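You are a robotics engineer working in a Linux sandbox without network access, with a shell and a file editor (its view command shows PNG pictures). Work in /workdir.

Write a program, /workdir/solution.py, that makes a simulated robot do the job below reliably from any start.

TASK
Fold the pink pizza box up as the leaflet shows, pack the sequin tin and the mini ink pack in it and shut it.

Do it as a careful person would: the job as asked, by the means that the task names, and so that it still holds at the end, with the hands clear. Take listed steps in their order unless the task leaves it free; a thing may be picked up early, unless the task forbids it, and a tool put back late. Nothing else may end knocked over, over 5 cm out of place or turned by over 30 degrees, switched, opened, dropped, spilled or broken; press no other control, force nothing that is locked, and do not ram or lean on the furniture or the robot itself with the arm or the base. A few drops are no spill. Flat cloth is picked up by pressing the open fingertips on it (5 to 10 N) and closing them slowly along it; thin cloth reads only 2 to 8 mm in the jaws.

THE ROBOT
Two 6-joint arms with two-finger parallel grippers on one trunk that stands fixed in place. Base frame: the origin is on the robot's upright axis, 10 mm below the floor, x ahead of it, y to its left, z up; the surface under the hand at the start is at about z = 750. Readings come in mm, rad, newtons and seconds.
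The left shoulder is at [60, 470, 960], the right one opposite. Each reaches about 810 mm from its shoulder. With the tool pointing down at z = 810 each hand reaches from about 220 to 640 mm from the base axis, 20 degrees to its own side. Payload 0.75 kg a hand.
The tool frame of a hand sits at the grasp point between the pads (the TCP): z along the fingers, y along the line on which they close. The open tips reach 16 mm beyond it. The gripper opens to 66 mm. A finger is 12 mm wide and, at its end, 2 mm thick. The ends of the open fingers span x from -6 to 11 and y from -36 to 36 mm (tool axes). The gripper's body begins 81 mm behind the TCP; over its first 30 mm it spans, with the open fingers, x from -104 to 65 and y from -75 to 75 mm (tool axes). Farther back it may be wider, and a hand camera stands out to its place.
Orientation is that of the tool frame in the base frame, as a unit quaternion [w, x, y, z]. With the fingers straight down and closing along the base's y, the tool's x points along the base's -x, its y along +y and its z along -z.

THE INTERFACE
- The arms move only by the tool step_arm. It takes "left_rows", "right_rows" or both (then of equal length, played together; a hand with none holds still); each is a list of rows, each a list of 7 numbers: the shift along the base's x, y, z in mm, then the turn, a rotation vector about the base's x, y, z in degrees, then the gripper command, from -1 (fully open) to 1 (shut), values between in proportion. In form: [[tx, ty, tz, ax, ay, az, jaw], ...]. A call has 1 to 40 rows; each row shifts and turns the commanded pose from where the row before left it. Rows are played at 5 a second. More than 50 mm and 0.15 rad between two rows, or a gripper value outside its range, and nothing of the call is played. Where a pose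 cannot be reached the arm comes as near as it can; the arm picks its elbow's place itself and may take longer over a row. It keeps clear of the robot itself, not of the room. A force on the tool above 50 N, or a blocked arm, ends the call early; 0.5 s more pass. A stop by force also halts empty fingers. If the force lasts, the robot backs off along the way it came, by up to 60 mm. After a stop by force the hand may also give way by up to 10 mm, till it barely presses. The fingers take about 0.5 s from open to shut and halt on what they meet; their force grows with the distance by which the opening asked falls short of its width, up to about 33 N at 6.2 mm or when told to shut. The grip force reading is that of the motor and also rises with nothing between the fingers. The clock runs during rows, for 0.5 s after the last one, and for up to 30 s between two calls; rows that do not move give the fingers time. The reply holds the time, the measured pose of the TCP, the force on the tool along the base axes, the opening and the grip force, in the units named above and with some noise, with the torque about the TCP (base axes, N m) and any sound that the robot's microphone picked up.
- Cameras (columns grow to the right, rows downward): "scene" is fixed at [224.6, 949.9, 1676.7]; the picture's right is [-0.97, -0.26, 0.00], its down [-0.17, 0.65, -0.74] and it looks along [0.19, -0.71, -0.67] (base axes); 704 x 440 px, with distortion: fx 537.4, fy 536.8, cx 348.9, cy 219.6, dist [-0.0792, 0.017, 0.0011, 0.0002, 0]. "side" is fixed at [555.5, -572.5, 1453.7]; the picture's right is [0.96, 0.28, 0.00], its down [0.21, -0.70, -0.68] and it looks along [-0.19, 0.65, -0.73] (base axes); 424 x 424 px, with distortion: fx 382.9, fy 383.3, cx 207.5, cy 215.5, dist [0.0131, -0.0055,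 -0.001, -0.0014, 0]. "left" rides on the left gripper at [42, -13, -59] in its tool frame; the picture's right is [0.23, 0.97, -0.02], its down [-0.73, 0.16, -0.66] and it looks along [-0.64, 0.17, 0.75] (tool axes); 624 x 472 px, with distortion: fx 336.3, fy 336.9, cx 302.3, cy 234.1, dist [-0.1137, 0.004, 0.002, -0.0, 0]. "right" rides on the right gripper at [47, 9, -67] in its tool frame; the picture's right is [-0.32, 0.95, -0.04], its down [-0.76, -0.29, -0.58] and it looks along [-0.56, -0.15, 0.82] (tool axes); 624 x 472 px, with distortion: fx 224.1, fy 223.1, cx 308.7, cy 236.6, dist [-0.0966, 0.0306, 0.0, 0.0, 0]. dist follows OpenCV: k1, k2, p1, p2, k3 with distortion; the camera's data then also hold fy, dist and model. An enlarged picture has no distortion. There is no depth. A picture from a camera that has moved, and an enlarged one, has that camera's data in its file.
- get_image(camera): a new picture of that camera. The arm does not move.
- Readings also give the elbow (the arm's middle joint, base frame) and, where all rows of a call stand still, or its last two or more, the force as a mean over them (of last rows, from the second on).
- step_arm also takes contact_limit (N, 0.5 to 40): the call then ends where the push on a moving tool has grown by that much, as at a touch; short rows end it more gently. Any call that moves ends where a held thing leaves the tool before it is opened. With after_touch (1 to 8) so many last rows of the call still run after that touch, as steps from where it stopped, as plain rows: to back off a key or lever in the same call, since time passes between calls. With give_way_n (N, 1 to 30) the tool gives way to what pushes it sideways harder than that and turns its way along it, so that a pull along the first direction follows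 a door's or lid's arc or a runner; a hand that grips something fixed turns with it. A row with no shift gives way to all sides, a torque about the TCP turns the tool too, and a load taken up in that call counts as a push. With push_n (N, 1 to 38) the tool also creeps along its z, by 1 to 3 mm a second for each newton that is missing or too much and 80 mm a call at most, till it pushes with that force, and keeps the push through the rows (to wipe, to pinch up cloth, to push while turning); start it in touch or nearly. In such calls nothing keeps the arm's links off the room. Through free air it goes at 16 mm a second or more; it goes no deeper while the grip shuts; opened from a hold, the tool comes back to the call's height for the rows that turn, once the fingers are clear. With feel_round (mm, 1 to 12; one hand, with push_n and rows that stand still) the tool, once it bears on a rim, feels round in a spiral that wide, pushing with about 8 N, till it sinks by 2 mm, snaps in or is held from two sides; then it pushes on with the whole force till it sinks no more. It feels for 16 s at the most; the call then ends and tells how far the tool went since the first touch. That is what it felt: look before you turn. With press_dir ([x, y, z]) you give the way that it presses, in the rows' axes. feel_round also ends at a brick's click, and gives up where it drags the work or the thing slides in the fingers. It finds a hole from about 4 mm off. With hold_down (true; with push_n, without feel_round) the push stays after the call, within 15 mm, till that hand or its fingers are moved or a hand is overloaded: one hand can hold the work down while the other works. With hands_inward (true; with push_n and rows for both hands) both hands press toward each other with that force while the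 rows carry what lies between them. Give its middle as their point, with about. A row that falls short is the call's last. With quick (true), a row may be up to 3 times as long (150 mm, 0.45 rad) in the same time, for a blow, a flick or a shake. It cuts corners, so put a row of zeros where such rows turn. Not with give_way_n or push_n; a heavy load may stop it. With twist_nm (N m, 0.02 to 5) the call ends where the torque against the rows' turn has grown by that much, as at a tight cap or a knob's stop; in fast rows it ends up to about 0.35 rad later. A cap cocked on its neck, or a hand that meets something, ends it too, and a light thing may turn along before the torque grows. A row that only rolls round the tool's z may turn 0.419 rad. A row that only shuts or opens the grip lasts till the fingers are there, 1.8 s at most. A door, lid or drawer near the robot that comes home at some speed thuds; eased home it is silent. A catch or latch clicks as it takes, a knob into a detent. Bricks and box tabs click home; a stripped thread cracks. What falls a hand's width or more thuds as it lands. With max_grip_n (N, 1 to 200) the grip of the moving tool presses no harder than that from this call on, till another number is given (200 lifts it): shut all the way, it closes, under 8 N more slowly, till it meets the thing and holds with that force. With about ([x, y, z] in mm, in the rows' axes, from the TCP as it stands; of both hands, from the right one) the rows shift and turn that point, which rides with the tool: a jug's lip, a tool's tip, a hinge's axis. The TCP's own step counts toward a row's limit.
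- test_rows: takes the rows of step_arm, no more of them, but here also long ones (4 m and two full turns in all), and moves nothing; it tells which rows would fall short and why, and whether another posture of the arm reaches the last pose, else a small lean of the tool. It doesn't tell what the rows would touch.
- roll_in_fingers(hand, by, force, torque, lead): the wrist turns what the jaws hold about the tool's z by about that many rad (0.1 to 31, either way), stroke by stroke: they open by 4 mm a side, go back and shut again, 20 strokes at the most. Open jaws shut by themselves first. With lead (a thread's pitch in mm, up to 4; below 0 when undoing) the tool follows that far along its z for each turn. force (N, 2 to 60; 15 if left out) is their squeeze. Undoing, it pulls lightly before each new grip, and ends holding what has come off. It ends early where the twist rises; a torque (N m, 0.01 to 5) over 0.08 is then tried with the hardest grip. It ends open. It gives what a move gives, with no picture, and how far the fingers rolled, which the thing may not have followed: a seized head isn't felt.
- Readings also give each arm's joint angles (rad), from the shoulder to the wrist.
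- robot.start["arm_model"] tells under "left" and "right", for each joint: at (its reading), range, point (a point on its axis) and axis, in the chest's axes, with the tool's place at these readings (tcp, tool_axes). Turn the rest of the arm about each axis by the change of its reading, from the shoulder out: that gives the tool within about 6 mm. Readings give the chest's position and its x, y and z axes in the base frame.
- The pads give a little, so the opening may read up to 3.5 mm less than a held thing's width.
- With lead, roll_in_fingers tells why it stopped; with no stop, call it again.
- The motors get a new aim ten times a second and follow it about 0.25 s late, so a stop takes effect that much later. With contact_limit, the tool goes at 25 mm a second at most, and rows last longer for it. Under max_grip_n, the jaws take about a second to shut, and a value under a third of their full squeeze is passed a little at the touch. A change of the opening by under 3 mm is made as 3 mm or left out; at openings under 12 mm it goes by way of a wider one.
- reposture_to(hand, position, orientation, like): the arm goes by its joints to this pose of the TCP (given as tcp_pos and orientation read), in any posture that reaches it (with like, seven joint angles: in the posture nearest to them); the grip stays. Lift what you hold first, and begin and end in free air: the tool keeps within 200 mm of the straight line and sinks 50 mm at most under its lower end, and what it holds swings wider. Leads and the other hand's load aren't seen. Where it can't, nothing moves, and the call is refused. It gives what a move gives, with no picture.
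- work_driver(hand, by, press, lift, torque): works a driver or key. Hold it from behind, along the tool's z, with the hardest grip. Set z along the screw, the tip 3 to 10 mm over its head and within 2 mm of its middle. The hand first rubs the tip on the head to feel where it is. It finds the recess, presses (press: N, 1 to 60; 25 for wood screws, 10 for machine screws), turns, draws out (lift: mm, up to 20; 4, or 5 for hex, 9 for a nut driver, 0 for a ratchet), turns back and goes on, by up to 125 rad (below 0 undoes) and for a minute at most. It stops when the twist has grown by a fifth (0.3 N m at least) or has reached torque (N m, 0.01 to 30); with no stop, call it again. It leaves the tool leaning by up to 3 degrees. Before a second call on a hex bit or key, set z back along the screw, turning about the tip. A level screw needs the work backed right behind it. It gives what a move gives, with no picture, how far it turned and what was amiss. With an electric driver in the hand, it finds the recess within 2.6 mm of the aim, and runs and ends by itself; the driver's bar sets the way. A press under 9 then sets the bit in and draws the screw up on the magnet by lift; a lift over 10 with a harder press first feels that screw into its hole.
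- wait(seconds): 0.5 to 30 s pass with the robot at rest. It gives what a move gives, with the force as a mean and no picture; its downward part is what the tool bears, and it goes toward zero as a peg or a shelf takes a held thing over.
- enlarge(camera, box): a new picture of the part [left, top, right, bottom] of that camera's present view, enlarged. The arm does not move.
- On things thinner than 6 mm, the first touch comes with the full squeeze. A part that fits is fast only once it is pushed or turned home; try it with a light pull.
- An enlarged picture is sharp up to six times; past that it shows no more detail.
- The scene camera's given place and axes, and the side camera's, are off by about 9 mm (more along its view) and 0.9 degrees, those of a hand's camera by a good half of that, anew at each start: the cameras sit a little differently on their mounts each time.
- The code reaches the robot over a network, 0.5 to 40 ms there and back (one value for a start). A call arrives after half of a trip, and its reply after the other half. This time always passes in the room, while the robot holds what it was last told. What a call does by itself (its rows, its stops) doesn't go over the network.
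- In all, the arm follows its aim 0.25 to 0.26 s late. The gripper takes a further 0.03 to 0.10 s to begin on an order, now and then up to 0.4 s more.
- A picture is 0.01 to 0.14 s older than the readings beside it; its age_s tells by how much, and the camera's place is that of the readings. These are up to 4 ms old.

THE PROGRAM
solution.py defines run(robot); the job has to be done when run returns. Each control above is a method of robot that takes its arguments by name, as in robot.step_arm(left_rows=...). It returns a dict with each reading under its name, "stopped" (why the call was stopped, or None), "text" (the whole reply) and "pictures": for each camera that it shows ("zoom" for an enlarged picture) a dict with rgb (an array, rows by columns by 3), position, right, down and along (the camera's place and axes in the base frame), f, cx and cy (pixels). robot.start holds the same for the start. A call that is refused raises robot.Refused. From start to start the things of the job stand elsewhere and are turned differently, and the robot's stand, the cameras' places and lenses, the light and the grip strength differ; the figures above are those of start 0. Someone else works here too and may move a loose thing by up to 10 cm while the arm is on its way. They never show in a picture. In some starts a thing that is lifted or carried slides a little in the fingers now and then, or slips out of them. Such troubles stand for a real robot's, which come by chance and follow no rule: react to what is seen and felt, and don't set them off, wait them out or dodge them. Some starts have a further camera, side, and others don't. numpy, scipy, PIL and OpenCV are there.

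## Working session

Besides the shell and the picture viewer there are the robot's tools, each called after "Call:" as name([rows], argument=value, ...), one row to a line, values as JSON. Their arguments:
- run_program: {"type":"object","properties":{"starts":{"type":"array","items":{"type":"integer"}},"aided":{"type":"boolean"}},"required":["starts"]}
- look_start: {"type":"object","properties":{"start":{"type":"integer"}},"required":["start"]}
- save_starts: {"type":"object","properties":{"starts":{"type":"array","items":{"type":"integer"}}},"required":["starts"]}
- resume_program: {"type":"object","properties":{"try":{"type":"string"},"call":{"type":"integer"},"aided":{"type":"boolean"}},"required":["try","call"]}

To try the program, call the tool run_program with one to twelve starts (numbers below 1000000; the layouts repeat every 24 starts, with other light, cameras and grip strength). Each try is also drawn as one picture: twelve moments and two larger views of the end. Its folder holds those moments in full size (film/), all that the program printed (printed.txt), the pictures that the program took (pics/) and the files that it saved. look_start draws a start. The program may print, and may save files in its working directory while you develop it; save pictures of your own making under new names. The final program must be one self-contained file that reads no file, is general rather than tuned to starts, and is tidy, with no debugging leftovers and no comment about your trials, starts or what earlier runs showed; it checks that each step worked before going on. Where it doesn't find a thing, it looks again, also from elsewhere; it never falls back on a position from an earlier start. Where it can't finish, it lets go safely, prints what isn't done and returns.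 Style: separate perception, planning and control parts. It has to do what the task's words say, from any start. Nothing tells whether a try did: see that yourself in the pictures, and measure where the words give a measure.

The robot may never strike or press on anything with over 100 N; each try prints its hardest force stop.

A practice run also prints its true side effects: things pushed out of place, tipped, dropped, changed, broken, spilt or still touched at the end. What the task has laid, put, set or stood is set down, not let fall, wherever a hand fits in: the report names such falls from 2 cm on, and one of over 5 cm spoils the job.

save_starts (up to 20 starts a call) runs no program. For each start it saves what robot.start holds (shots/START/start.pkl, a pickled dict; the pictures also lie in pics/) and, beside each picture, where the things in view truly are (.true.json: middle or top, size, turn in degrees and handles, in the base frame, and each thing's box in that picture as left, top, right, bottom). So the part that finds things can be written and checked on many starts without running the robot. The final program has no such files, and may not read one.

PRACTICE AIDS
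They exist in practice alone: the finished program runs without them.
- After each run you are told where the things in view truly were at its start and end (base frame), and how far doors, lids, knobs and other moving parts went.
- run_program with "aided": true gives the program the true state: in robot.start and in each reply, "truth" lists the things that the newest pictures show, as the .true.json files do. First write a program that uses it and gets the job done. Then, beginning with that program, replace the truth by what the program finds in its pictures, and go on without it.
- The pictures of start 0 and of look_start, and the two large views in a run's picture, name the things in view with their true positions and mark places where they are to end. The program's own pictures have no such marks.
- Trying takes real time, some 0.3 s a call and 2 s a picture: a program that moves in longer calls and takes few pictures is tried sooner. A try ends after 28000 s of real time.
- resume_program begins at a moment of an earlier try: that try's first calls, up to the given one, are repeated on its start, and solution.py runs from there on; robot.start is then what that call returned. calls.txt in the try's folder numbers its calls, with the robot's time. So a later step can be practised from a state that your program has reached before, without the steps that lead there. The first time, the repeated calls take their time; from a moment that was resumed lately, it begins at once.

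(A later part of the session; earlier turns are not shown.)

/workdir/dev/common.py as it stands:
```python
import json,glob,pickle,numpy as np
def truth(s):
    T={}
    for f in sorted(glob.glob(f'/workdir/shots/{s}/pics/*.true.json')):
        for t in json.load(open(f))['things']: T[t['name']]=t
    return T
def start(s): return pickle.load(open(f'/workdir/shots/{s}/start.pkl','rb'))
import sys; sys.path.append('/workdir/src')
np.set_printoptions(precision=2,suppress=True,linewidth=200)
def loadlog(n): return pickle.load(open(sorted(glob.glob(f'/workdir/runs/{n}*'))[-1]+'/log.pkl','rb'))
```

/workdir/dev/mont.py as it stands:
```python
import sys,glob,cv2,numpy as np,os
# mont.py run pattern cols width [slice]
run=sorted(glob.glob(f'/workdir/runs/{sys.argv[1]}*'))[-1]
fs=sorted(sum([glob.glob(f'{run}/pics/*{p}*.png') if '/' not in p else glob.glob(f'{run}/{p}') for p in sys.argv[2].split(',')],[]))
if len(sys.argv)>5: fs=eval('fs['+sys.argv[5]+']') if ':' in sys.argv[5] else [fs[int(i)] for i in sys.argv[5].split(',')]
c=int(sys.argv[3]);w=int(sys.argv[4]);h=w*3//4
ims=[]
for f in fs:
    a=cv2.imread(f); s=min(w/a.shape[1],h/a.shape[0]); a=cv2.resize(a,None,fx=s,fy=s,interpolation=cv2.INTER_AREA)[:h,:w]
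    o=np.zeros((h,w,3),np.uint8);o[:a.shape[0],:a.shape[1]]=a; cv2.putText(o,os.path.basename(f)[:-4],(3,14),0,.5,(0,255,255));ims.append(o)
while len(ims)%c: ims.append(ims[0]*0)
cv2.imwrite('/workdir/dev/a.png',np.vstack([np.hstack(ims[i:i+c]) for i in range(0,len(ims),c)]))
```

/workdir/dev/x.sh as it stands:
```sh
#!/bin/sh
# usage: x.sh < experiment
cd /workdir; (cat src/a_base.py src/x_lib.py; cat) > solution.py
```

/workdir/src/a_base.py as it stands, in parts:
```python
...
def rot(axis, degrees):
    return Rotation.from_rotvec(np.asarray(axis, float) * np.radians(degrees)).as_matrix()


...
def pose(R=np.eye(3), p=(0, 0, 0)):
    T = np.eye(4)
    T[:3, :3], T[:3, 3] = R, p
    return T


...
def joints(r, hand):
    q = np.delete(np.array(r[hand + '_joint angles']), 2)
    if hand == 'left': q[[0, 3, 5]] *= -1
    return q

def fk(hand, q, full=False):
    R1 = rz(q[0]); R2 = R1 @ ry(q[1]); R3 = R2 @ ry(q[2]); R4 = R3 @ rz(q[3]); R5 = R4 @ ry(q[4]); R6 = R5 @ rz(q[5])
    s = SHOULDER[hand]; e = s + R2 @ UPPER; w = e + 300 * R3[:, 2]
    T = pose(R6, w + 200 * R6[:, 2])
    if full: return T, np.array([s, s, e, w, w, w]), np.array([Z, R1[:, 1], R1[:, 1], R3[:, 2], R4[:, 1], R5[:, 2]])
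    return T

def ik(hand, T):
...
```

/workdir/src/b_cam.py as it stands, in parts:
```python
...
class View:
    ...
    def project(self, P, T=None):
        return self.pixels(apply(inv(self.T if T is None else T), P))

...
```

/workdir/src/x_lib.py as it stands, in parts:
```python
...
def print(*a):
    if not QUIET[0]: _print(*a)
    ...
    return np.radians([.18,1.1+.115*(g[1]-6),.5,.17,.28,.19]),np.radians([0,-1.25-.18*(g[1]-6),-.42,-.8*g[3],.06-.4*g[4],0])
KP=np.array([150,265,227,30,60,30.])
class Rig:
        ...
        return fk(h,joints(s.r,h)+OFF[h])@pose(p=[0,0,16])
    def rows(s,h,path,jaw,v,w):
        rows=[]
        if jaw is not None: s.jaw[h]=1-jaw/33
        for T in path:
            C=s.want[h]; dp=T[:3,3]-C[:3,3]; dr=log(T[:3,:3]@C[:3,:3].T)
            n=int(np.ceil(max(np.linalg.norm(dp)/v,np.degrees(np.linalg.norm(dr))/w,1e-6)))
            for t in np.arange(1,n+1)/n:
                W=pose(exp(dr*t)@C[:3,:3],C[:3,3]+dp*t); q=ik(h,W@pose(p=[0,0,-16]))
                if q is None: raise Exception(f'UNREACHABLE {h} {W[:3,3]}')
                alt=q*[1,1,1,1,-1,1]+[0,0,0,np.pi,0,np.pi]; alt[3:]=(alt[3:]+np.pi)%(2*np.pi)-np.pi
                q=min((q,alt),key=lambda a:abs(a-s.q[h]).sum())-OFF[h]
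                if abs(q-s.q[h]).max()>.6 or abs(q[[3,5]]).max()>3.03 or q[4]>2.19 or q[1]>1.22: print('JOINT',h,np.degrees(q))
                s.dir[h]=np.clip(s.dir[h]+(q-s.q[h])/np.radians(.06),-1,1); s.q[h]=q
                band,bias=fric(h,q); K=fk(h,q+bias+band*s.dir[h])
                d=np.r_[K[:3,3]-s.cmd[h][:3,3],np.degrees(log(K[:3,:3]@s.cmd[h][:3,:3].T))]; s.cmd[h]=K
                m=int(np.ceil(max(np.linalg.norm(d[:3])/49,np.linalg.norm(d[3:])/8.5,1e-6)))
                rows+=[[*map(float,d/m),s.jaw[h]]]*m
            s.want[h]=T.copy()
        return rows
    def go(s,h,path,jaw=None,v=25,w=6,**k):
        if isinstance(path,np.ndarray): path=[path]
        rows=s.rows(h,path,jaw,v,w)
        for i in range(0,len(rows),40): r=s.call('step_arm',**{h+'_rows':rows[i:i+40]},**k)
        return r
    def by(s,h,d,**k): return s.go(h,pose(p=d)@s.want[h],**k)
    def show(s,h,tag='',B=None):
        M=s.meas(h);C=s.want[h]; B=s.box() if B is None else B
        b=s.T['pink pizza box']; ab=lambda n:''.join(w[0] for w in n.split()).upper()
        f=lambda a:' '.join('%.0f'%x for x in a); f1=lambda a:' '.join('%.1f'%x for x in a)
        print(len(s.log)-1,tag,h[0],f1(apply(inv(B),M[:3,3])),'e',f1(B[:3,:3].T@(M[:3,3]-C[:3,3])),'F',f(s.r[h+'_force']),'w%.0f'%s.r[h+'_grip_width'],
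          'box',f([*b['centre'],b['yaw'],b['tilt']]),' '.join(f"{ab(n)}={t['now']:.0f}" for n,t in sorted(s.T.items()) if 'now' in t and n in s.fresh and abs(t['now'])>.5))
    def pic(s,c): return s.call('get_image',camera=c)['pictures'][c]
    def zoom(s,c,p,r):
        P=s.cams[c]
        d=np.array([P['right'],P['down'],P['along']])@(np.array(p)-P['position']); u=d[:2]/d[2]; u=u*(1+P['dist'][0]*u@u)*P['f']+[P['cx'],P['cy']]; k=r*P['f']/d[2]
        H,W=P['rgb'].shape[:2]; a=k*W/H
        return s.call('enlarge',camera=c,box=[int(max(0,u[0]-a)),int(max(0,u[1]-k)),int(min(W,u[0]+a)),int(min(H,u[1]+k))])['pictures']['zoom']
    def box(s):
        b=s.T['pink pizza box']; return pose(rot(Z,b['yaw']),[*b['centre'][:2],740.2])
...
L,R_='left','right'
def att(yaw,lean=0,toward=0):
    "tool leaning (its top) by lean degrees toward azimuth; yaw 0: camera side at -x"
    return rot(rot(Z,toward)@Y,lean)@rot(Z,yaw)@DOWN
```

Call:
run_program(starts=[7], aided=true)

```text
start 7: the program ran to its end; ended at 25 s after 27 calls; force stops 1, the hardest at 50 N; side effects: none; picture: runs/009_start7/film.png
truly, at the start (base frame, mm): pink pizza box middle [365.0, 43.0, 741.0], turned -3.0 degrees; sequin tin middle [318.0, -362.0, 756.0], turned -56.0 degrees; pink pizza box inside top [365.0, 45.0, 742.0], turned -3.0 degrees; mini ink pack middle [277.0, -282.0, 756.0], turned 89.0 degrees; small project board middle [292.0, -316.0, 744.0], turned 12.0 degrees; pink pizza box left side middle [258.0, 50.0, 741.0], turned to -0.0 degrees (shut 90.0, open 0.0); pink pizza box left front ear middle [253.0, -42.0, 741.0], turned to -0.0 degrees (shut 90.0, open 0.0); pink pizza box front wall middle [359.0, -47.0, 741.0], turned to -0.0 degrees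 (shut 90.0, open 0.0); pink pizza box left back ear middle [263.0, 139.0, 741.0], turned to 0.0 degrees (shut 90.0, open 0.0); pink pizza box wall top middle [358.0, -76.0, 741.0], turned to -0.0 degrees (shut 90.0, open 0.0); pink pizza box back wall middle [370.0, 134.0, 741.0], turned to -0.0 degrees (shut 90.0, open 0.0); pink pizza box inner wall middle [356.0, -103.0, 741.0], turned to 0.0 degrees (shut 90.0, open 0.0); pink pizza box right side middle [471.0, 37.0, 741.0], turned to -0.0 degrees (shut 90.0, open 0.0); pink pizza box right front ear middle [466.0, -54.0, 741.0], turned to -0.0 degrees (shut 90.0, open 0.0); pink pizza box left lid wing middle [278.0, 230.0, 741.0], turned to 0.0 degrees (shut 90.0, open 0.0); teal dotty washi roll middle [311.0, -610.0, 747.0], turned -123.0 degrees
truly, at the end (base frame, mm): pink pizza box middle [365.0, 43.0, 741.0], turned -3.0 degrees; sequin tin middle [318.0, -362.0, 756.0], turned -56.0 degrees; pink pizza box inside top [365.0, 45.0, 742.0], turned -3.0 degrees; mini ink pack middle [277.0, -282.0, 756.0], turned 89.0 degrees; pink pizza box lid flap middle [380.0, 303.0, 741.0], turned to 0.0 degrees (shut 90.0, open 0.0); pink pizza box right lid wing middle [472.0, 218.0, 741.0], turned to 0.0 degrees (shut 90.0, open 0.0); pink pizza box lid middle [375.0, 221.0, 741.0], turned to 0.0 degrees (shut 90.0, open 0.0); pink pizza box left lid wing middle [278.0, 230.0, 741.0], turned to 0.0 degrees (shut 90.0, open 0.0); white tub middle [691.0, 399.0, 780.0], turned -108.0 degrees; blue star t-shirt middle [699.0, 400.0, 778.0], its own corners (two of the hem, then the upper outer ends) [[633.0, 421.0, 745.0], [686.0, 404.0, 745.0], [697.0, 302.0, 745.0], [667.0, 496.0, 749.0]], the middle of its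 top edge [782.0, 369.0, 745.0], 21% lying open; small project board middle [292.0, -316.0, 744.0], turned 12.0 degrees; pink pizza box inner wall middle [356.0, -103.0, 741.0], turned to 0.0 degrees (shut 90.0, open 0.0); pink pizza box right back ear middle [476.0, 127.0, 741.0], turned to 0.0 degrees (shut 90.0, open 0.0); pink pizza box back wall middle [370.0, 134.0, 741.0], turned to -0.0 degrees (shut 90.0, open 0.0); pink pizza box wall top middle [358.0, -76.0, 741.0], turned to -0.0 degrees (shut 90.0, open 0.0); pink pizza box front wall middle [359.0, -47.0, 741.0], turned to -0.0 degrees (shut 90.0, open 0.0)
truly, parts that move: pink pizza box left side turns from 90 (shut) to 0 (open) degrees: -0 at the start, -0 to -0 on the way, -0 at the end; pink pizza box left front ear turns from 90 (shut) to 0 (open) degrees: -0 at the start, -0 to -0 on the way, -0 at the end; pink pizza box front wall turns from 90 (shut) to 0 (open) degrees: -0 at the start, -0 to -0 on the way, -0 at the end; pink pizza box left back ear turns from 90 (shut) to 0 (open) degrees: 0 at the start, 0 to 0 on the way, 0 at the end; pink pizza box wall top turns from 90 (shut) to 0 (open) degrees: -0 at the start, -0 to -0 on the way, -0 at the end; pink pizza box back wall turns from 90 (shut) to 0 (open) degrees: -0 at the start, -0 to -0 on the way, -0 at the end; pink pizza box inner wall turns from 90 (shut) to 0 (open) degrees: 0 at the start, 0 to 0 on the way, 0 at the end; pink pizza box right side turns from 90 (shut) to 0 (open) degrees: -0 at the start, -0 to -0 on the way, -0 at the end
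-0.5  2.5  2.3 -0.1  0.7 -0. ]
[13.7  2.7  0.9] [ 8.1 -2.  16.3] F [ 3.3 -2.9  3. ] e [ 0.6  2.6 -0.6  0.  -2.9  0.3] tau [ 1.1  1.9  2.1  0.4  0.7 -0. ]
[13.7  8.7  0.9] [ 8.1  4.2 16.3] F [ 1.9 -3.6  3.7] e [ 0.5  2.6 -0.7  0.2 -2.9  0.2] tau [ 1.4  1.9  1.5  0.5  0.4 -0. ]
[13.7 14.7  0.9] [ 8.  10.3 16.3] F [ 0.7 -2.   1.6] e [ 0.5  2.7 -0.7  0.2 -2.9  0.3] tau [ 0.8  0.8  0.6  0.3  0.1 -0. ]
[13.7  8.7  0.9] [ 8.  10.2 16.3] F [1.4 1.2 4.6] e [-0.3  2.6 -0.7 -0.1 -2.9 -0.3] tau [-0.5  2.1  1.6 -0.1  0.4  0. ]
[13.7  2.7  0.9] [ 7.9 10.  16.3] F [1.5 6.5 6.1] e [-1.   2.6 -0.6 -0.4 -2.9 -0.5] tau [-2.5  2.8  1.9 -0.8  0.4  0. ]
[13.7 -3.3  0.9] [ 8.1 -1.4 16.3] F [3.7 0.8 0.2] e [-0.3  2.6 -0.6 -0.2 -3.  -0.2] tau [-0.3  0.9  1.7 -0.1  0.8  0. ]
[13.7 -9.3  0.9] [ 8.  -8.9 16.3] F [-3.6  0.3  0.8] e [-0.1  2.6 -0.6 -0.1 -3.   0. ] tau [-0.1 -0.5 -1.5 -0.  -0.8 -0. ]
[ 13.7 -15.3   0.9] [  7.4 -14.2  16.3] F [-6.   1.   0.5] e [-0.1  2.6 -0.7 -0.1 -3.1 -0. ] tau [-0.3 -1.1 -2.6 -0.1 -1.3 -0. ]
[ 13.7 -21.3   0.9] [  7.1 -20.4  16.3] F [-4.9  0.9  0.3] e [-0.1  2.7 -0.7 -0.1 -3.1  0. ] tau [-0.3 -1.  -2.2 -0.1 -1.1 -0. ]
[ 13.7 -15.3   0.9] [  7.3 -17.6  16.3] F [-4.2 -0.3  0.4] e [ 0.4  2.6 -0.7 -0.2 -3.1  0.4] tau [ 0.2 -0.8 -1.8  0.  -0.9 -0. ]
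[13.7 -9.3  0.9] [  7.5 -11.3  16.3] F [-4.6 -1.3  0.7] e [ 0.3  2.6 -0.6 -0.3 -3.1  0.5] tau [ 0.6 -0.7 -1.9  0.2 -1.   0. ]
[13.7 -3.3  0.9] [ 7.6 -5.8 16.3] F [-4.9 -0.1  0.8] e [ 0.4  2.6 -0.6 -0.4 -3.1  0.5] tau [ 0.1 -0.8 -2.   0.  -1.   0. ]
[17.7 -3.3  0.9] [10.6 -5.1 18.2] F [-10.2  -0.    2.7] e [ 0.3  3.1 -1.1 -0.3 -2.9  0.5] tau [ 0.1 -1.1 -4.  -0.  -2.2  0. ]
[21.7 -3.3  0.9] [15.4 -5.1 17.7] F [-10.    0.5   3.3] e [ 0.3  2.9 -0.9 -0.3 -2.9  0.5] tau [-0.1 -0.8 -3.8 -0.1 -2.1 -0. ]
[17.7 -3.3  0.9] [13.7 -5.1 16.9] F [ 5.3 -0.8  1.8] e [ 0.3  2.4 -0.1 -0.3 -3.4  0.5] tau [0.3 1.9 2.8 0.1 1.2 0. ]
[13.7 -3.3  0.9] [12.3 -5.2 16.2] F [12.  -0.8  2.1] e [ 0.3  2.2  0.2 -0.3 -3.1  0.4] tau [0.3 3.5 5.8 0.1 2.6 0. ]
[ 9.7 -3.3  0.9] [ 7.9 -5.1 16. ] F [12.4 -0.4  0.8] e [ 0.3  2.2  0.1 -0.3 -3.1  0.4] tau [ 0.1  3.   5.7  0.1  2.7 -0. ]
[ 5.7 -3.3  0.9] [ 4.7 -4.7 16.2] F [13.4 -0.9  1.8] e [ 0.3  2.2  0.3 -0.3 -3.3  0.4] tau [ 0.3  3.6  6.4  0.1  2.9 -0. ]
[ 9.7 -3.3  0.9] [ 4.7 -4.7 16.2] F [-2.5 -0.6  2.7] e [ 0.3  2.6 -0.6 -0.3 -2.8  0.3] tau [ 0.2  0.5 -0.6  0.1 -0.5  0. ]
[13.7 -3.3  0.9] [ 7.1 -4.7 18.5] F [-10.1  -0.9   2.8] e [ 0.3  3.1 -0.9 -0.3 -3.1  0.3] tau [ 0.4 -1.1 -4.   0.1 -2.2  0. ]
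```

```bash
cd /workdir && head -5 runs/009_start7/printed.txt
```

```text
[13.7 -3.3 12.9] [ 7.5 -4.2 15.9] F [-17.5   0.2  24.5] e [ 0.1  0.7 -0.4 -0.1 -1.5  0.1] tau [-0.   5.8 -3.2 -0.  -3.6  0. ]
[13.7 -3.3  6.9] [ 7.9 -4.4 15.9] F [-21.9   0.4  35.2] e [ 0.1  1.6 -0.5 -0.  -2.3  0.1] tau [-0.1  9.1 -3.1 -0.  -4.5 -0. ]
STOPPED stopped in row 1 (left hand): the force on the tool passed its limit at 50 N (the readings are from after the stop); the commanded pose is now the measured one
[13.7 -3.3  0.9] [ 8.1 -3.  16.3] F [3.2 1.2 4.5] e [-0.   2.6 -0.6 -0.2 -3.  -0.1] tau [-0.5  2.5  2.3 -0.1  0.7 -0. ]
[13.7  2.7  0.9] [ 8.1 -2.  16.3] F [ 3.3 -2.9  3. ] e [ 0.6  2.6 -0.6  0.  -2.9  0.3] tau [ 1.1  1.9  2.1  0.4  0.7 -0. ]
```

```bash
cd /workdir && python3 - <<'E'
s=open('src/x_lib.py').read()
s=s.replace("KP=np.array([150,265,227,30,60,30.])","KP=np.array([150,210,220,50,60,20.])")
s=s.replace("def rows(s,h,path,jaw,v,w):","def rows(s,h,path,jaw,v,w,F=(0,0,0)):")
s=s.replace("        for T in path:\n","        for T,f in zip(path,np.broadcast_to(F,(len(path),3))):\n")
s=s.replace("K=fk(h,q+bias+band*s.dir[h])","_,P,A=fk(h,q,True); K=fk(h,q+bias+band*s.dir[h]+np.cross(A,W[:3,3]-P)@f/1000/KP)")
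s=s.replace("v=25,w=6,**k):","v=25,w=6,F=(0,0,0),**k):").replace("s.rows(h,path,jaw,v,w)","s.rows(h,path,jaw,v,w,F)")
open('src/x_lib.py','w').write(s)
E
cat > dev/e1.py <<'E'
def main(g):
    B=g.box()
    A=att(60,25,-120)
    g.go(R_,[B@pose(A,[-30,-30,60]),B@pose(A,[-30,-30,8])]); g.show(R_)
    g.by(R_,[0,0,-6],v=3); g.show(R_)
    g.go(R_,[g.want[R_]]*2,F=[[0,0,-8],[0,0,-16]]); g.show(R_)
    B=g.box()
    A=att(-90,8,0)
    def F(x,z,y=50): return B@pose(A,[x,y,z])@pose(p=[0,-33,0])
    A=rot(X,-15)@A
    g.go(L,[F(145,60,80),F(145,10)]); g.show(L)
    g.go(L,F(145,2),v=3,F=[0,0,-3]); g.show(L)
    for x in (139,135,133):
        g.go(L,F(x,2),v=2,F=[0,0,-3]); g.show(L)
    g.go(L,[F(132,2)]*2,v=2,F=[-7,0,-2]); g.show(L)
    g.pic(L)
    for a in (5,10,20,30,45,60,75,90):
        c,s=np.cos(np.radians(a)),np.sin(np.radians(a))
        g.go(L,F(81+51*c,2+51*s),v=3,F=[-6*c,0,-6*s]); g.show(L)
        if a==30: g.pic(L)
    g.pic(L)
    g.go(L,F(100,80)); g.show(L)
E
dev/x.sh < dev/e1.py
```

```text
(no output)
```

Call:
run_program(starts=[7], aided=true)

```text
start 7: the program ran to its end; ended at 30 s after 23 calls; force stops 0; side effects: swap box is still touched; picture: runs/010_start7/film.png
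truly, at the start (base frame, mm): pink pizza box middle [365.0, 43.0, 741.0], turned -3.0 degrees; sequin tin middle [318.0, -362.0, 756.0], turned -56.0 degrees; pink pizza box inside top [365.0, 45.0, 742.0], turned -3.0 degrees; mini ink pack middle [277.0, -282.0, 756.0], turned 89.0 degrees; small project board middle [292.0, -316.0, 744.0], turned 12.0 degrees; pink pizza box left side middle [258.0, 50.0, 741.0], turned to -0.0 degrees (shut 90.0, open 0.0); pink pizza box left front ear middle [253.0, -42.0, 741.0], turned to -0.0 degrees (shut 90.0, open 0.0); pink pizza box front wall middle [359.0, -47.0, 741.0], turned to -0.0 degrees (shut 90.0, open 0.0); pink pizza box left back ear middle [263.0, 139.0, 741.0], turned to 0.0 degrees (shut 90.0, open 0.0); pink pizza box wall top middle [358.0, -76.0, 741.0], turned to -0.0 degrees (shut 90.0, open 0.0); pink pizza box back wall middle [370.0, 134.0, 741.0], turned to -0.0 degrees (shut 90.0, open 0.0); pink pizza box inner wall middle [356.0, -103.0, 741.0], turned to 0.0 degrees (shut 90.0, open 0.0); pink pizza box right side middle [471.0, 37.0, 741.0], turned to -0.0 degrees (shut 90.0, open 0.0); pink pizza box right front ear middle [466.0, -54.0, 741.0], turned to -0.0 degrees (shut 90.0, open 0.0); pink pizza box left lid wing middle [278.0, 230.0, 741.0], turned to 0.0 degrees (shut 90.0, open 0.0); teal dotty washi roll middle [311.0, -610.0, 747.0], turned -123.0 degrees
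truly, at the end (base frame, mm): pink pizza box middle [363.0, 48.0, 741.0], turned -2.0 degrees; sequin tin middle [318.0, -362.0, 756.0], turned -56.0 degrees; pink pizza box inside top [363.0, 49.0, 742.0], turned -2.0 degrees; mini ink pack middle [277.0, -282.0, 756.0], turned 89.0 degrees; pink pizza box front wall middle [360.0, -43.0, 741.0], turned to 0.0 degrees (shut 90.0, open 0.0); pink pizza box wall top middle [360.0, -71.0, 741.0], turned to -0.0 degrees (shut 90.0, open 0.0); pink pizza box left side middle [256.0, 51.0, 741.0], turned to 0.0 degrees (shut 90.0, open 0.0); pink pizza box left front ear middle [254.0, -40.0, 741.0], turned to 0.0 degrees (shut 90.0, open 0.0); pink pizza box inner wall middle [359.0, -99.0, 741.0], turned to -0.0 degrees (shut 90.0, open 0.0); pink pizza box right back ear middle [473.0, 135.0, 741.0], turned to 0.0 degrees (shut 90.0, open 0.0); pink pizza box right side middle [470.0, 45.0, 741.0], turned to -0.0 degrees (shut 90.0, open 0.0); pink pizza box back wall middle [366.0, 139.0, 741.0], turned to 0.0 degrees (shut 90.0, open 0.0); pink pizza box right front ear middle [467.0, -47.0, 741.0], turned to 0.0 degrees (shut 90.0, open 0.0); pink pizza box left back ear middle [260.0, 141.0, 741.0], turned to 0.0 degrees (shut 90.0, open 0.0); pink pizza box right lid wing middle [466.0, 226.0, 741.0], turned to 0.0 degrees (shut 90.0, open 0.0); pink pizza box lid middle [369.0, 226.0, 741.0], turned to -0.0 degrees (shut 90.0, open 0.0)
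truly, parts that move: pink pizza box left side turns from 90 (shut) to 0 (open) degrees: -0 at the start, -0 to -0 on the way, 0 at the end; pink pizza box left front ear turns from 90 (shut) to 0 (open) degrees: -0 at the start, -0 to -0 on the way, 0 at the end; pink pizza box front wall turns from 90 (shut) to 0 (open) degrees: -0 at the start, -0 to -0 on the way, 0 at the end; pink pizza box left back ear turns from 90 (shut) to 0 (open) degrees: 0 at the start, 0 to 0 on the way, 0 at the end; pink pizza box wall top turns from 90 (shut) to 0 (open) degrees: -0 at the start, -0 to -0 on the way, -0 at the end; pink pizza box back wall turns from 90 (shut) to 0 (open) degrees: -0 at the start, -0 to -0 on the way, 0 at the end; pink pizza box inner wall turns from 90 (shut) to 0 (open) degrees: 0 at the start, 0 to 0 on the way, -0 at the end; pink pizza box right side turns from 90 (shut) to 0 (open) degrees: -0 at the start, -0 to -0 on the way, -0 at the end
3  r -31.1 -30.5 7.4 e -1.1 -0.5 -0.6 F -5 -10 5 w66 box 365 43 741 -3 0 
4  r -28.7 -29.5 5.4 e 1.2 2.5 3.4 F -5 -9 6 w66 box 365 45 741 -3 0 
5  r -28.4 -30.1 5.8 e 2.4 3.0 3.8 F 1 1 21 w66 box 366 46 741 -3 0 
6  l 111.7 51.5 13.0 e -0.6 0.3 -1.4 F -12 9 3 w66 box 366 46 741 -3 0 
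7  l 112.6 50.1 5.9 e 0.3 -1.1 -0.5 F -7 6 8 w66 box 366 46 741 -3 0 
8  l 107.1 51.9 6.3 e 0.8 0.7 -0.1 F 16 -10 -4 w66 box 366 46 741 -3 0 
9  l 103.5 52.0 6.3 e 1.1 0.9 -0.1 F 15 -10 -4 w66 box 366 46 741 -3 0 
10  l 102.3 52.5 6.9 e 2.0 1.3 0.4 F 16 -10 -3 w66 box 366 46 741 -3 0 
11  l 98.1 46.2 6.7 e -4.1 -1.4 0.3 F 18 -10 -4 w66 box 364 48 741 -2 0 
13  l 92.5 44.1 9.4 e -10.6 -3.4 -1.5 F 13 -9 -4 w66 box 363 48 741 -2 0 
14  l 89.1 44.5 9.4 e -13.4 -3.0 -5.9 F 13 -9 -6 w66 box 363 48 741 -2 0 
15  l 86.5 44.3 18.1 e -13.6 -3.3 -5.8 F 11 -9 -6 w66 box 363 48 741 -2 0 
16  l 83.4 45.1 24.4 e -13.0 -2.5 -7.6 F 13 -10 -5 w66 box 363 48 741 -2 0 
18  l 77.8 45.7 33.1 e -10.5 -2.1 -9.4 F 14 -10 -3 w66 box 363 48 741 -2 0 
19  l 69.1 48.5 40.6 e -8.6 0.5 -10.0 F 13 -11 -4 w66 box 363 48 741 -2 0 
20  l 58.8 49.9 47.0 e -6.7 1.7 -8.7 F 13 -9 -4 w66 box 363 48 741 -2 0 
21  l 48.7 51.1 48.1 e -3.6 2.7 -9.4 F 12 -10 -4 w66 box 363 48 741 -2 0 
23  l 71.4 46.8 82.7 e 0.1 -1.3 -1.8 F -12 9 -0 w66 box 363 48 741 -2 0
```

```bash
cd /workdir/dev && cat > plat.py <<'E'
from common import *; from b_cam import *
ims=[]
for s,c in ((3,'scene'),(9,'scene'),(14,'scene'),(17,'scene')):
    v=View(start(s)['pictures'][c]); b=truth(s)['pink pizza box']; B=pose(rot(Z,b['yaw']),np.array(b['centre'])-[0,0,.8])
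    a=np.clip((v.rgb[:,:,::-1]/255.)**.55*255,0,255).astype('u1').copy()
    for x,z,col in ((180,833,(0,255,0)),(180,793,(0,0,255))):
        for p in v.project(np.array([[x,y,z] for y in range(-600,601,25)])): cv2.circle(a,tuple(p.round().astype(int)),1,col,-1)
    ims.append(a)
cv2.imwrite('a.png',np.vstack([np.hstack(ims[:2]),np.hstack(ims[2:])]))
E
python3 plat.py
```

```text
(no output)
```

View /workdir/dev/a.png

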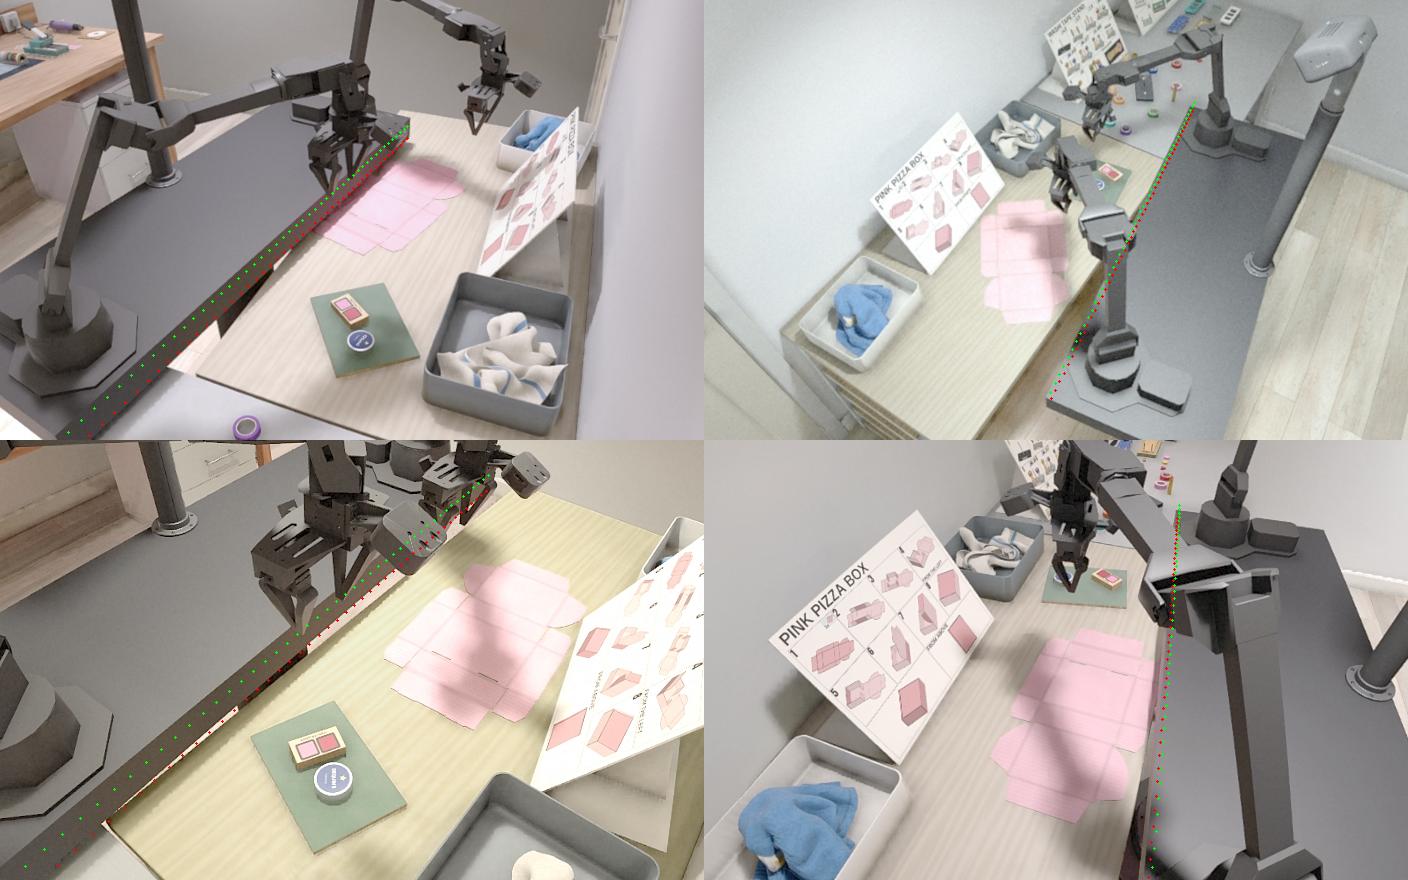

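```bash
cd /workdir
cat > dev/e2.py <<'E'
def main(g):
    g.go(R_,pose(att(0),[300,-300,950]))
    for side,y,lx,peak in ((-1,40,0,30),(1,45,-14,45)):
        B=g.box()
        def F(a,z,w=66,x=75):
            A=rot(Y,-side*a)@rot(X,lx)@att(-90)
            return B@pose(A,[side*x,y,z])@pose(p=[0,side*w/2,0])
        z=1.6-6*np.sin(np.radians(lx))
        g.go(L,[F(-1.4,60),F(-1.4,10)],jaw=66); g.show(L)
        g.go(L,F(-1.4,z),v=3); g.show(L)
        g.go(L,[F(-1.4,z)]*2,F=[0,0,-10]); g.show(L); g.pic(L)
        for w in (62,58,54,50):
            g.go(L,[F(-1.4,z)]*2,F=[0,0,-10],jaw=w); g.show(L,str(g.r['left_grip_force']))
        g.pic(L)
        for a in (3,10,20,peak):
            g.go(L,F(a,z,50,83),F=[0,0,-10],w=4); g.show(L,str(g.r['left_grip_force']))
        g.pic(L); g.zoom('scene',B[:3,3],130)
        g.go(L,[g.want[L]]*2,jaw=66); g.show(L)
        g.by(L,[0,0,60]); g.show(L)
E
dev/x.sh < dev/e2.py
```

```text
(no output)
```

Call:
run_program(starts=[7], aided=true)

```text
start 7: the program ran to its end; ended at 38 s after 37 calls; force stops 0; side effects: none; picture: runs/011_start7/film.png
truly, at the start (base frame, mm): pink pizza box middle [365.0, 43.0, 741.0], turned -3.0 degrees; sequin tin middle [318.0, -362.0, 756.0], turned -56.0 degrees; pink pizza box inside top [365.0, 45.0, 742.0], turned -3.0 degrees; mini ink pack middle [277.0, -282.0, 756.0], turned 89.0 degrees; small project board middle [292.0, -316.0, 744.0], turned 12.0 degrees; pink pizza box left side middle [258.0, 50.0, 741.0], turned to -0.0 degrees (shut 90.0, open 0.0); pink pizza box left front ear middle [253.0, -42.0, 741.0], turned to -0.0 degrees (shut 90.0, open 0.0); pink pizza box front wall middle [359.0, -47.0, 741.0], turned to -0.0 degrees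 (shut 90.0, open 0.0); pink pizza box left back ear middle [263.0, 139.0, 741.0], turned to 0.0 degrees (shut 90.0, open 0.0); pink pizza box wall top middle [358.0, -76.0, 741.0], turned to -0.0 degrees (shut 90.0, open 0.0); pink pizza box back wall middle [370.0, 134.0, 741.0], turned to -0.0 degrees (shut 90.0, open 0.0); pink pizza box inner wall middle [356.0, -103.0, 741.0], turned to 0.0 degrees (shut 90.0, open 0.0); pink pizza box right side middle [471.0, 37.0, 741.0], turned to -0.0 degrees (shut 90.0, open 0.0); pink pizza box right front ear middle [466.0, -54.0, 741.0], turned to -0.0 degrees (shut 90.0, open 0.0); pink pizza box left lid wing middle [278.0, 230.0, 741.0], turned to 0.0 degrees (shut 90.0, open 0.0); teal dotty washi roll middle [311.0, -610.0, 747.0], turned -123.0 degrees
truly, at the end (base frame, mm): pink pizza box middle [377.0, 36.0, 741.0], turned -3.0 degrees; sequin tin middle [318.0, -362.0, 756.0], turned -56.0 degrees; pink pizza box inside top [378.0, 37.0, 742.0], turned -3.0 degrees; mini ink pack middle [277.0, -282.0, 756.0], turned 89.0 degrees; pink pizza box right side middle [484.0, 30.0, 741.0], turned to 0.7 degrees (shut 90.0, open 0.0); pink pizza box right back ear middle [489.0, 120.0, 741.0], turned to 0.0 degrees (shut 90.0, open 0.0); pink pizza box back wall middle [383.0, 126.0, 741.0], turned to -0.2 degrees (shut 90.0, open 0.0); pink pizza box right front ear middle [479.0, -62.0, 741.0], turned to 0.7 degrees (shut 90.0, open 0.0); pizza box leaflet middle [635.0, -5.0, 872.0], turned -99.0 degrees; pink pizza box right lid wing middle [485.0, 211.0, 741.0], turned to 0.0 degrees (shut 90.0, open 0.0); pink pizza box front wall middle [372.0, -55.0, 741.0], turned to 0.4 degrees (shut 90.0, open 0.0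); pink pizza box lid middle [387.0, 213.0, 741.0], turned to 0.1 degrees (shut 90.0, open 0.0); pink pizza box wall top middle [371.0, -83.0, 741.0], turned to 0.0 degrees (shut 90.0, open 0.0); small project board middle [292.0, -316.0, 744.0], turned 12.0 degrees; pink pizza box left side middle [271.0, 42.0, 741.0], turned to 0.7 degrees (shut 90.0, open 0.0); pink pizza box left back ear middle [276.0, 132.0, 741.0], turned to 0.1 degrees (shut 90.0, open 0.0)
truly, parts that move: pink pizza box left side turns from 90 (shut) to 0 (open) degrees: -0 at the start, -0 to 0.8 on the way, 0.7 at the end; pink pizza box left front ear turns from 90 (shut) to 0 (open) degrees: -0 at the start, -0 to -0 on the way, 0 at the end; pink pizza box front wall turns from 90 (shut) to 0 (open) degrees: -0 at the start, -0 to 0.4 on the way, 0.4 at the end; pink pizza box left back ear turns from 90 (shut) to 0 (open) degrees: 0 at the start, 0 to 0.1 on the way, 0.1 at the end; pink pizza box wall top turns from 90 (shut) to 0 (open) degrees: -0 at the start, -0 to -0 on the way, 0 at the end; pink pizza box back wall turns from 90 (shut) to 0 (open) degrees: -0 at the start, -0.2 to -0 on the way, -0.2 at the end; pink pizza box inner wall turns from 90 (shut) to 0 (open) degrees: 0 at the start, 0 to 0 on the way, 0 at the end; pink pizza box right side turns from 90 (shut) to 0 (open) degrees: -0 at the start, -0 to 4.1 on the way, 0.7 at the end
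4  l -107.4 40.7 11.7 e 0.6 0.7 2.5 F 3 -3 3 w66 box 365 43 741 -3 0 
5  l -108.3 40.8 0.6 e -0.3 0.8 -0.2 F 0 1 5 w66 box 365 43 741 -3 0 
6  l -107.9 41.1 0.6 e 0.1 0.1 -0.2 F -1 4 6 w66 box 365 42 741 -3 0 
8 0.3 l -105.6 40.3 0.6 e 0.4 0.2 -0.2 F 0 1 8 w62 box 363 43 741 -3 0 
9 3.2 l -104.6 40.4 0.6 e 0.4 0.2 -0.2 F -0 1 6 w59 box 362 43 741 -3 0 
10 2.2 l -106.9 41.6 0.6 e 0.2 0.6 -0.2 F 0 0 7 w55 box 364 42 741 -3 0 
11 2.4 l -110.1 38.8 0.6 e -0.3 -0.2 -0.2 F -1 2 7 w50 box 366 42 741 -4 0 
13 0.1 l -109.3 41.5 2.5 e 0.8 -0.4 -0.4 F -6 10 6 w50 box 367 41 741 -3 0 LS=1
14 0.1 l -108.3 41.6 5.6 e 1.5 -1.3 -0.3 F -6 10 6 w50 box 367 40 741 -3 0 LS=1
15 0.0 l -107.3 41.0 10.2 e 1.3 -1.9 0.0 F -7 10 6 w50 box 367 40 741 -3 0 LS=1
16 0.0 l -106.0 41.5 14.1 e 1.9 -3.4 -0.0 F -8 9 7 w49 box 368 38 741 -3 0 LS=1
19  l -111.8 38.9 21.1 e 3.2 -7.5 7.0 F -7 9 1 w66 box 375 36 741 -3 0 LS=1
20  l -108.1 38.6 83.4 e 6.9 -7.9 9.3 F -2 1 -5 w66 box 375 36 741 -3 0 LS=1
21  l 111.2 40.2 16.3 e 3.2 -4.8 7.1 F 3 -3 3 w66 box 375 36 741 -3 0 LS=1
22  l 109.5 41.7 7.1 e 1.5 -3.3 4.9 F -9 7 3 w66 box 375 36 741 -3 0 LS=1
23  l 109.4 42.1 2.6 e 1.4 -2.9 0.4 F 6 -4 11 w66 box 375 36 741 -3 0 LS=1
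25 0.6 l 107.4 43.0 2.6 e 1.4 -2.9 0.4 F 1 0 12 w62 box 377 35 741 -3 0 LS=1
26 0.1 l 105.4 42.9 2.6 e 1.4 -2.9 0.4 F -5 3 12 w58 box 379 35 741 -3 0 LS=1
27 0.3 l 103.1 41.8 2.7 e 0.1 -3.9 0.4 F -4 3 14 w55 box 380 35 741 -3 0 LS=1
28 5.5 l 105.4 42.4 3.3 e 1.4 -3.4 1.0 F -6 5 12 w52 box 379 35 741 -3 0 LS=1
30 1.7 l 105.7 42.7 5.0 e -1.4 -1.3 0.7 F 13 -10 0 w51 box 376 37 741 -3 0 LS=1 RS=4
31 0.0 l 104.4 42.2 7.9 e -2.3 -1.7 0.5 F 10 -8 2 w50 box 376 37 741 -3 0 LS=1 RS=1
32 0.1 l 102.8 42.0 12.7 e -2.8 -2.0 1.1 F 10 -10 1 w50 box 376 37 741 -3 0 LS=1 RS=1
33 0.2 l 95.0 41.3 21.7 e 0.4 -4.4 1.0 F 1 0 12 w50 box 381 35 741 -3 0 LS=1 RS=1
36  l 99.6 41.0 27.5 e 3.0 -4.8 6.7 F -3 3 5 w65 box 379 35 741 -3 0 LS=1 RS=1
37  l 102.2 38.8 88.6 e 3.6 -6.1 7.9 F 7 -8 -6 w66 box 377 36 741 -3 0 LS=1 RFE=1 RS=1
```

```bash
cd /workdir/dev && python3 -c "
from common import *; from a_base import *
L=loadlog('011')
std=set(L[4][2])
for i,(n,k,r,c) in enumerate(L):
    if n=='step_arm' and 'left_rows' in k:
        q=joints(r,'left')
        print(i,r['time'],len(k['left_rows']),np.sum(k['left_rows'],0)[:6].round(1),np.degrees(ik('left',c['left'])-q).round(1),{a:b for a,b in r.items() if a not in std and 'mean' not in a},[l for l in r['text'].split('\n') if not l.startswith(('left_','right_','chest','time'))])
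"; cd ..; python3 dev/mont.py 011 left 3 624 1:
```

```text
4 8.7 18 [ -83.7 -149.6 -212.8   -1.2   -2.4  -94.5] [-0.2  0.2 -0.  -0.1 -0.5 -0.2] {} ["left joints allow a turn about the tool's z of: [2.443, -3.491]"]
5 9.8 3 [ 0.1 -0.2 -8.3 -0.  -0.   0. ] [-0.1 -0.2 -0.1 -0.2 -0.3 -0.2] {} ["left joints allow a turn about the tool's z of: [0.0, -3.491]"]
6 10.6 2 [ -3.9   7.5 -10.9   1.6   0.8   0. ] [-0.1  1.   0.5 -0.2 -0.  -0.2] {'left hand out of reach, approached as far as the arm can': "row 1 (row 1: the arm would meet the robot's body; short by 11.0 mm and 0.017 rad)"} ["left hand out of reach, approached as far as the arm can: row 1 (row 1: the arm would meet the robot's body; short by 11.0 mm and 0.017 rad)", "left joints allow a turn about the tool's z of: [0.0, -2.793]"]
8 11.6 2 [0. 0. 0. 0. 0. 0.] [-0.1  1.   0.5 -0.3 -0.  -0.2] {} ["left joints allow a turn about the tool's z of: [0.0, -2.793]"]
9 12.5 2 [0. 0. 0. 0. 0. 0.] [-0.1  1.   0.5 -0.3 -0.  -0.1] {} ["left joints allow a turn about the tool's z of: [0.0, -2.793]"]
10 13.6 2 [0. 0. 0. 0. 0. 0.] [-0.1  1.   0.5 -0.3 -0.1 -0.1] {} ["left joints allow a turn about the tool's z of: [0.0, -2.793]"]
11 14.8 2 [0. 0. 0. 0. 0. 0.] [ 0.   1.   0.5 -0.3 -0.  -0.1] {} ["left joints allow a turn about the tool's z of: [0.0, -2.793]"]
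13 15.8 2 [ 6.1 -4.3  5.7 -0.3  4.2  0.1] [ 0.2  1.  -0.4 -0.2  0.6 -0. ] {} ["left joints allow a turn about the tool's z of: [2.443, -3.665]"]
14 16.7 2 [ 3.5 -0.8  2.7  0.2  6.7 -0.2] [ 0.2  0.8 -0.1 -0.2  0.2  0.5] {} ["left joints allow a turn about the tool's z of: [2.269, -3.84]"]
15 17.8 3 [ 5.4 -0.9  3.   0.3  9.5 -0.2] [ 0.2  1.1 -0.5  0.2  0.5  0.3] {} ["left joints allow a turn about the tool's z of: [2.094, -3.84]"]
16 19.1 3 [ 5.5 -0.7  1.9  0.3  9.6 -0.2] [ 0.4  0.9 -0.1  0.2  0.1  0.9] {} ["left joints allow a turn about the tool's z of: [2.094, -4.014]"]
19 20.1 2 [ 0.9 -5.2 12.1 -1.1  0.1  0.3] [0.3 0.1 0.2 0.1 0.1 0.6] {} ["left joints allow a turn about the tool's z of: [2.094, -4.014]"]
20 21.2 3 [ 2.8 -2.6 79.  -1.7 -1.6  0. ] [ 0.1 -2.3  0.8  0.1  0.2  0.5] {} ["left joints allow a turn about the tool's z of: [2.094, -3.84]"]
21 24.0 11 [212.6  -2.1 -82.1 -12.8 -26.4   4.6] [ 0.1  0.   0.7  0.5 -0.2 -0.3] {} ["left joints allow a turn about the tool's z of: [1.92, -4.189]"]
22 25.1 3 [ 1.  -0.7 -5.8 -0.1 -0.2  0. ] [ 0.1 -0.1  0.3  0.4 -0.5 -0.1] {} ["left joints allow a turn about the tool's z of: [1.92, -4.189]"]
23 26.0 2 [ -7.8   7.7 -20.4   1.9   1.8  -0.3] [ 0.1  1.1  1.   0.9  0.3 -0.1] {} ["left joints allow a turn about the tool's z of: [1.92, -4.189]"]
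25 27.0 2 [0. 0. 0. 0. 0. 0.] [0.1 1.1 1.  0.9 0.3 0.1] {} ["left joints allow a turn about the tool's z of: [1.92, -4.189]"]
26 28.1 2 [0. 0. 0. 0. 0. 0.] [0.1 1.1 1.  0.9 0.3 0.3] {} ["left joints allow a turn about the tool's z of: [1.92, -4.189]"]
27 29.1 2 [0. 0. 0. 0. 0. 0.] [0.2 1.1 1.  1.  0.1 0.3] {} ["left joints allow a turn about the tool's z of: [1.92, -4.189]"]
28 30.2 2 [0. 0. 0. 0. 0. 0.] [0.1 1.1 1.1 1.  0.1 0.3] {} ["left joints allow a turn about the tool's z of: [1.92, -4.189]"]
30 31.2 2 [ 2.4 -6.5 28.  -1.5 -6.2 -0. ] [-0.1 -1.4  0.9  0.9 -0.1 -0.3] {} ["left joints allow a turn about the tool's z of: [1.92, -4.014]"]
31 32.2 2 [-3.8  1.   2.  -0.3 -6.6  0.2] [-0.1 -1.4  1.2  1.  -0.4 -0.3] {} ["left joints allow a turn about the tool's z of: [1.92, -4.014]"]
32 33.4 3 [-5.8  1.4  2.2 -0.5 -9.4  0.3] [-0.2 -1.1  1.   1.8 -0.  -1.5] {} ["left joints allow a turn about the tool's z of: [2.094, -3.84]"]
33 35.3 7 [-24.8   9.2 -26.    1.  -20.5  -0.1] [-0.4  1.3  1.7  1.4  1.  -2.1] {} ["left joints allow a turn about the tool's z of: [3.84, -2.269]"]
36 36.3 2 [ 9.1 -7.3 20.9 -1.3 -2.4 -0.1] [-0.3  0.2  0.6 -0.4  1.  -0.1] {} ["left joints allow a turn about the tool's z of: [3.84, -2.269]"]
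37 37.7 3 [ 3.1 -5.2 84.1 -2.2 -1.7 -0.3] [-0.3 -2.3  1.   0.1  1.1 -0.6] {} ["left joints allow a turn about the tool's z of: [3.491, -2.618]"]
```

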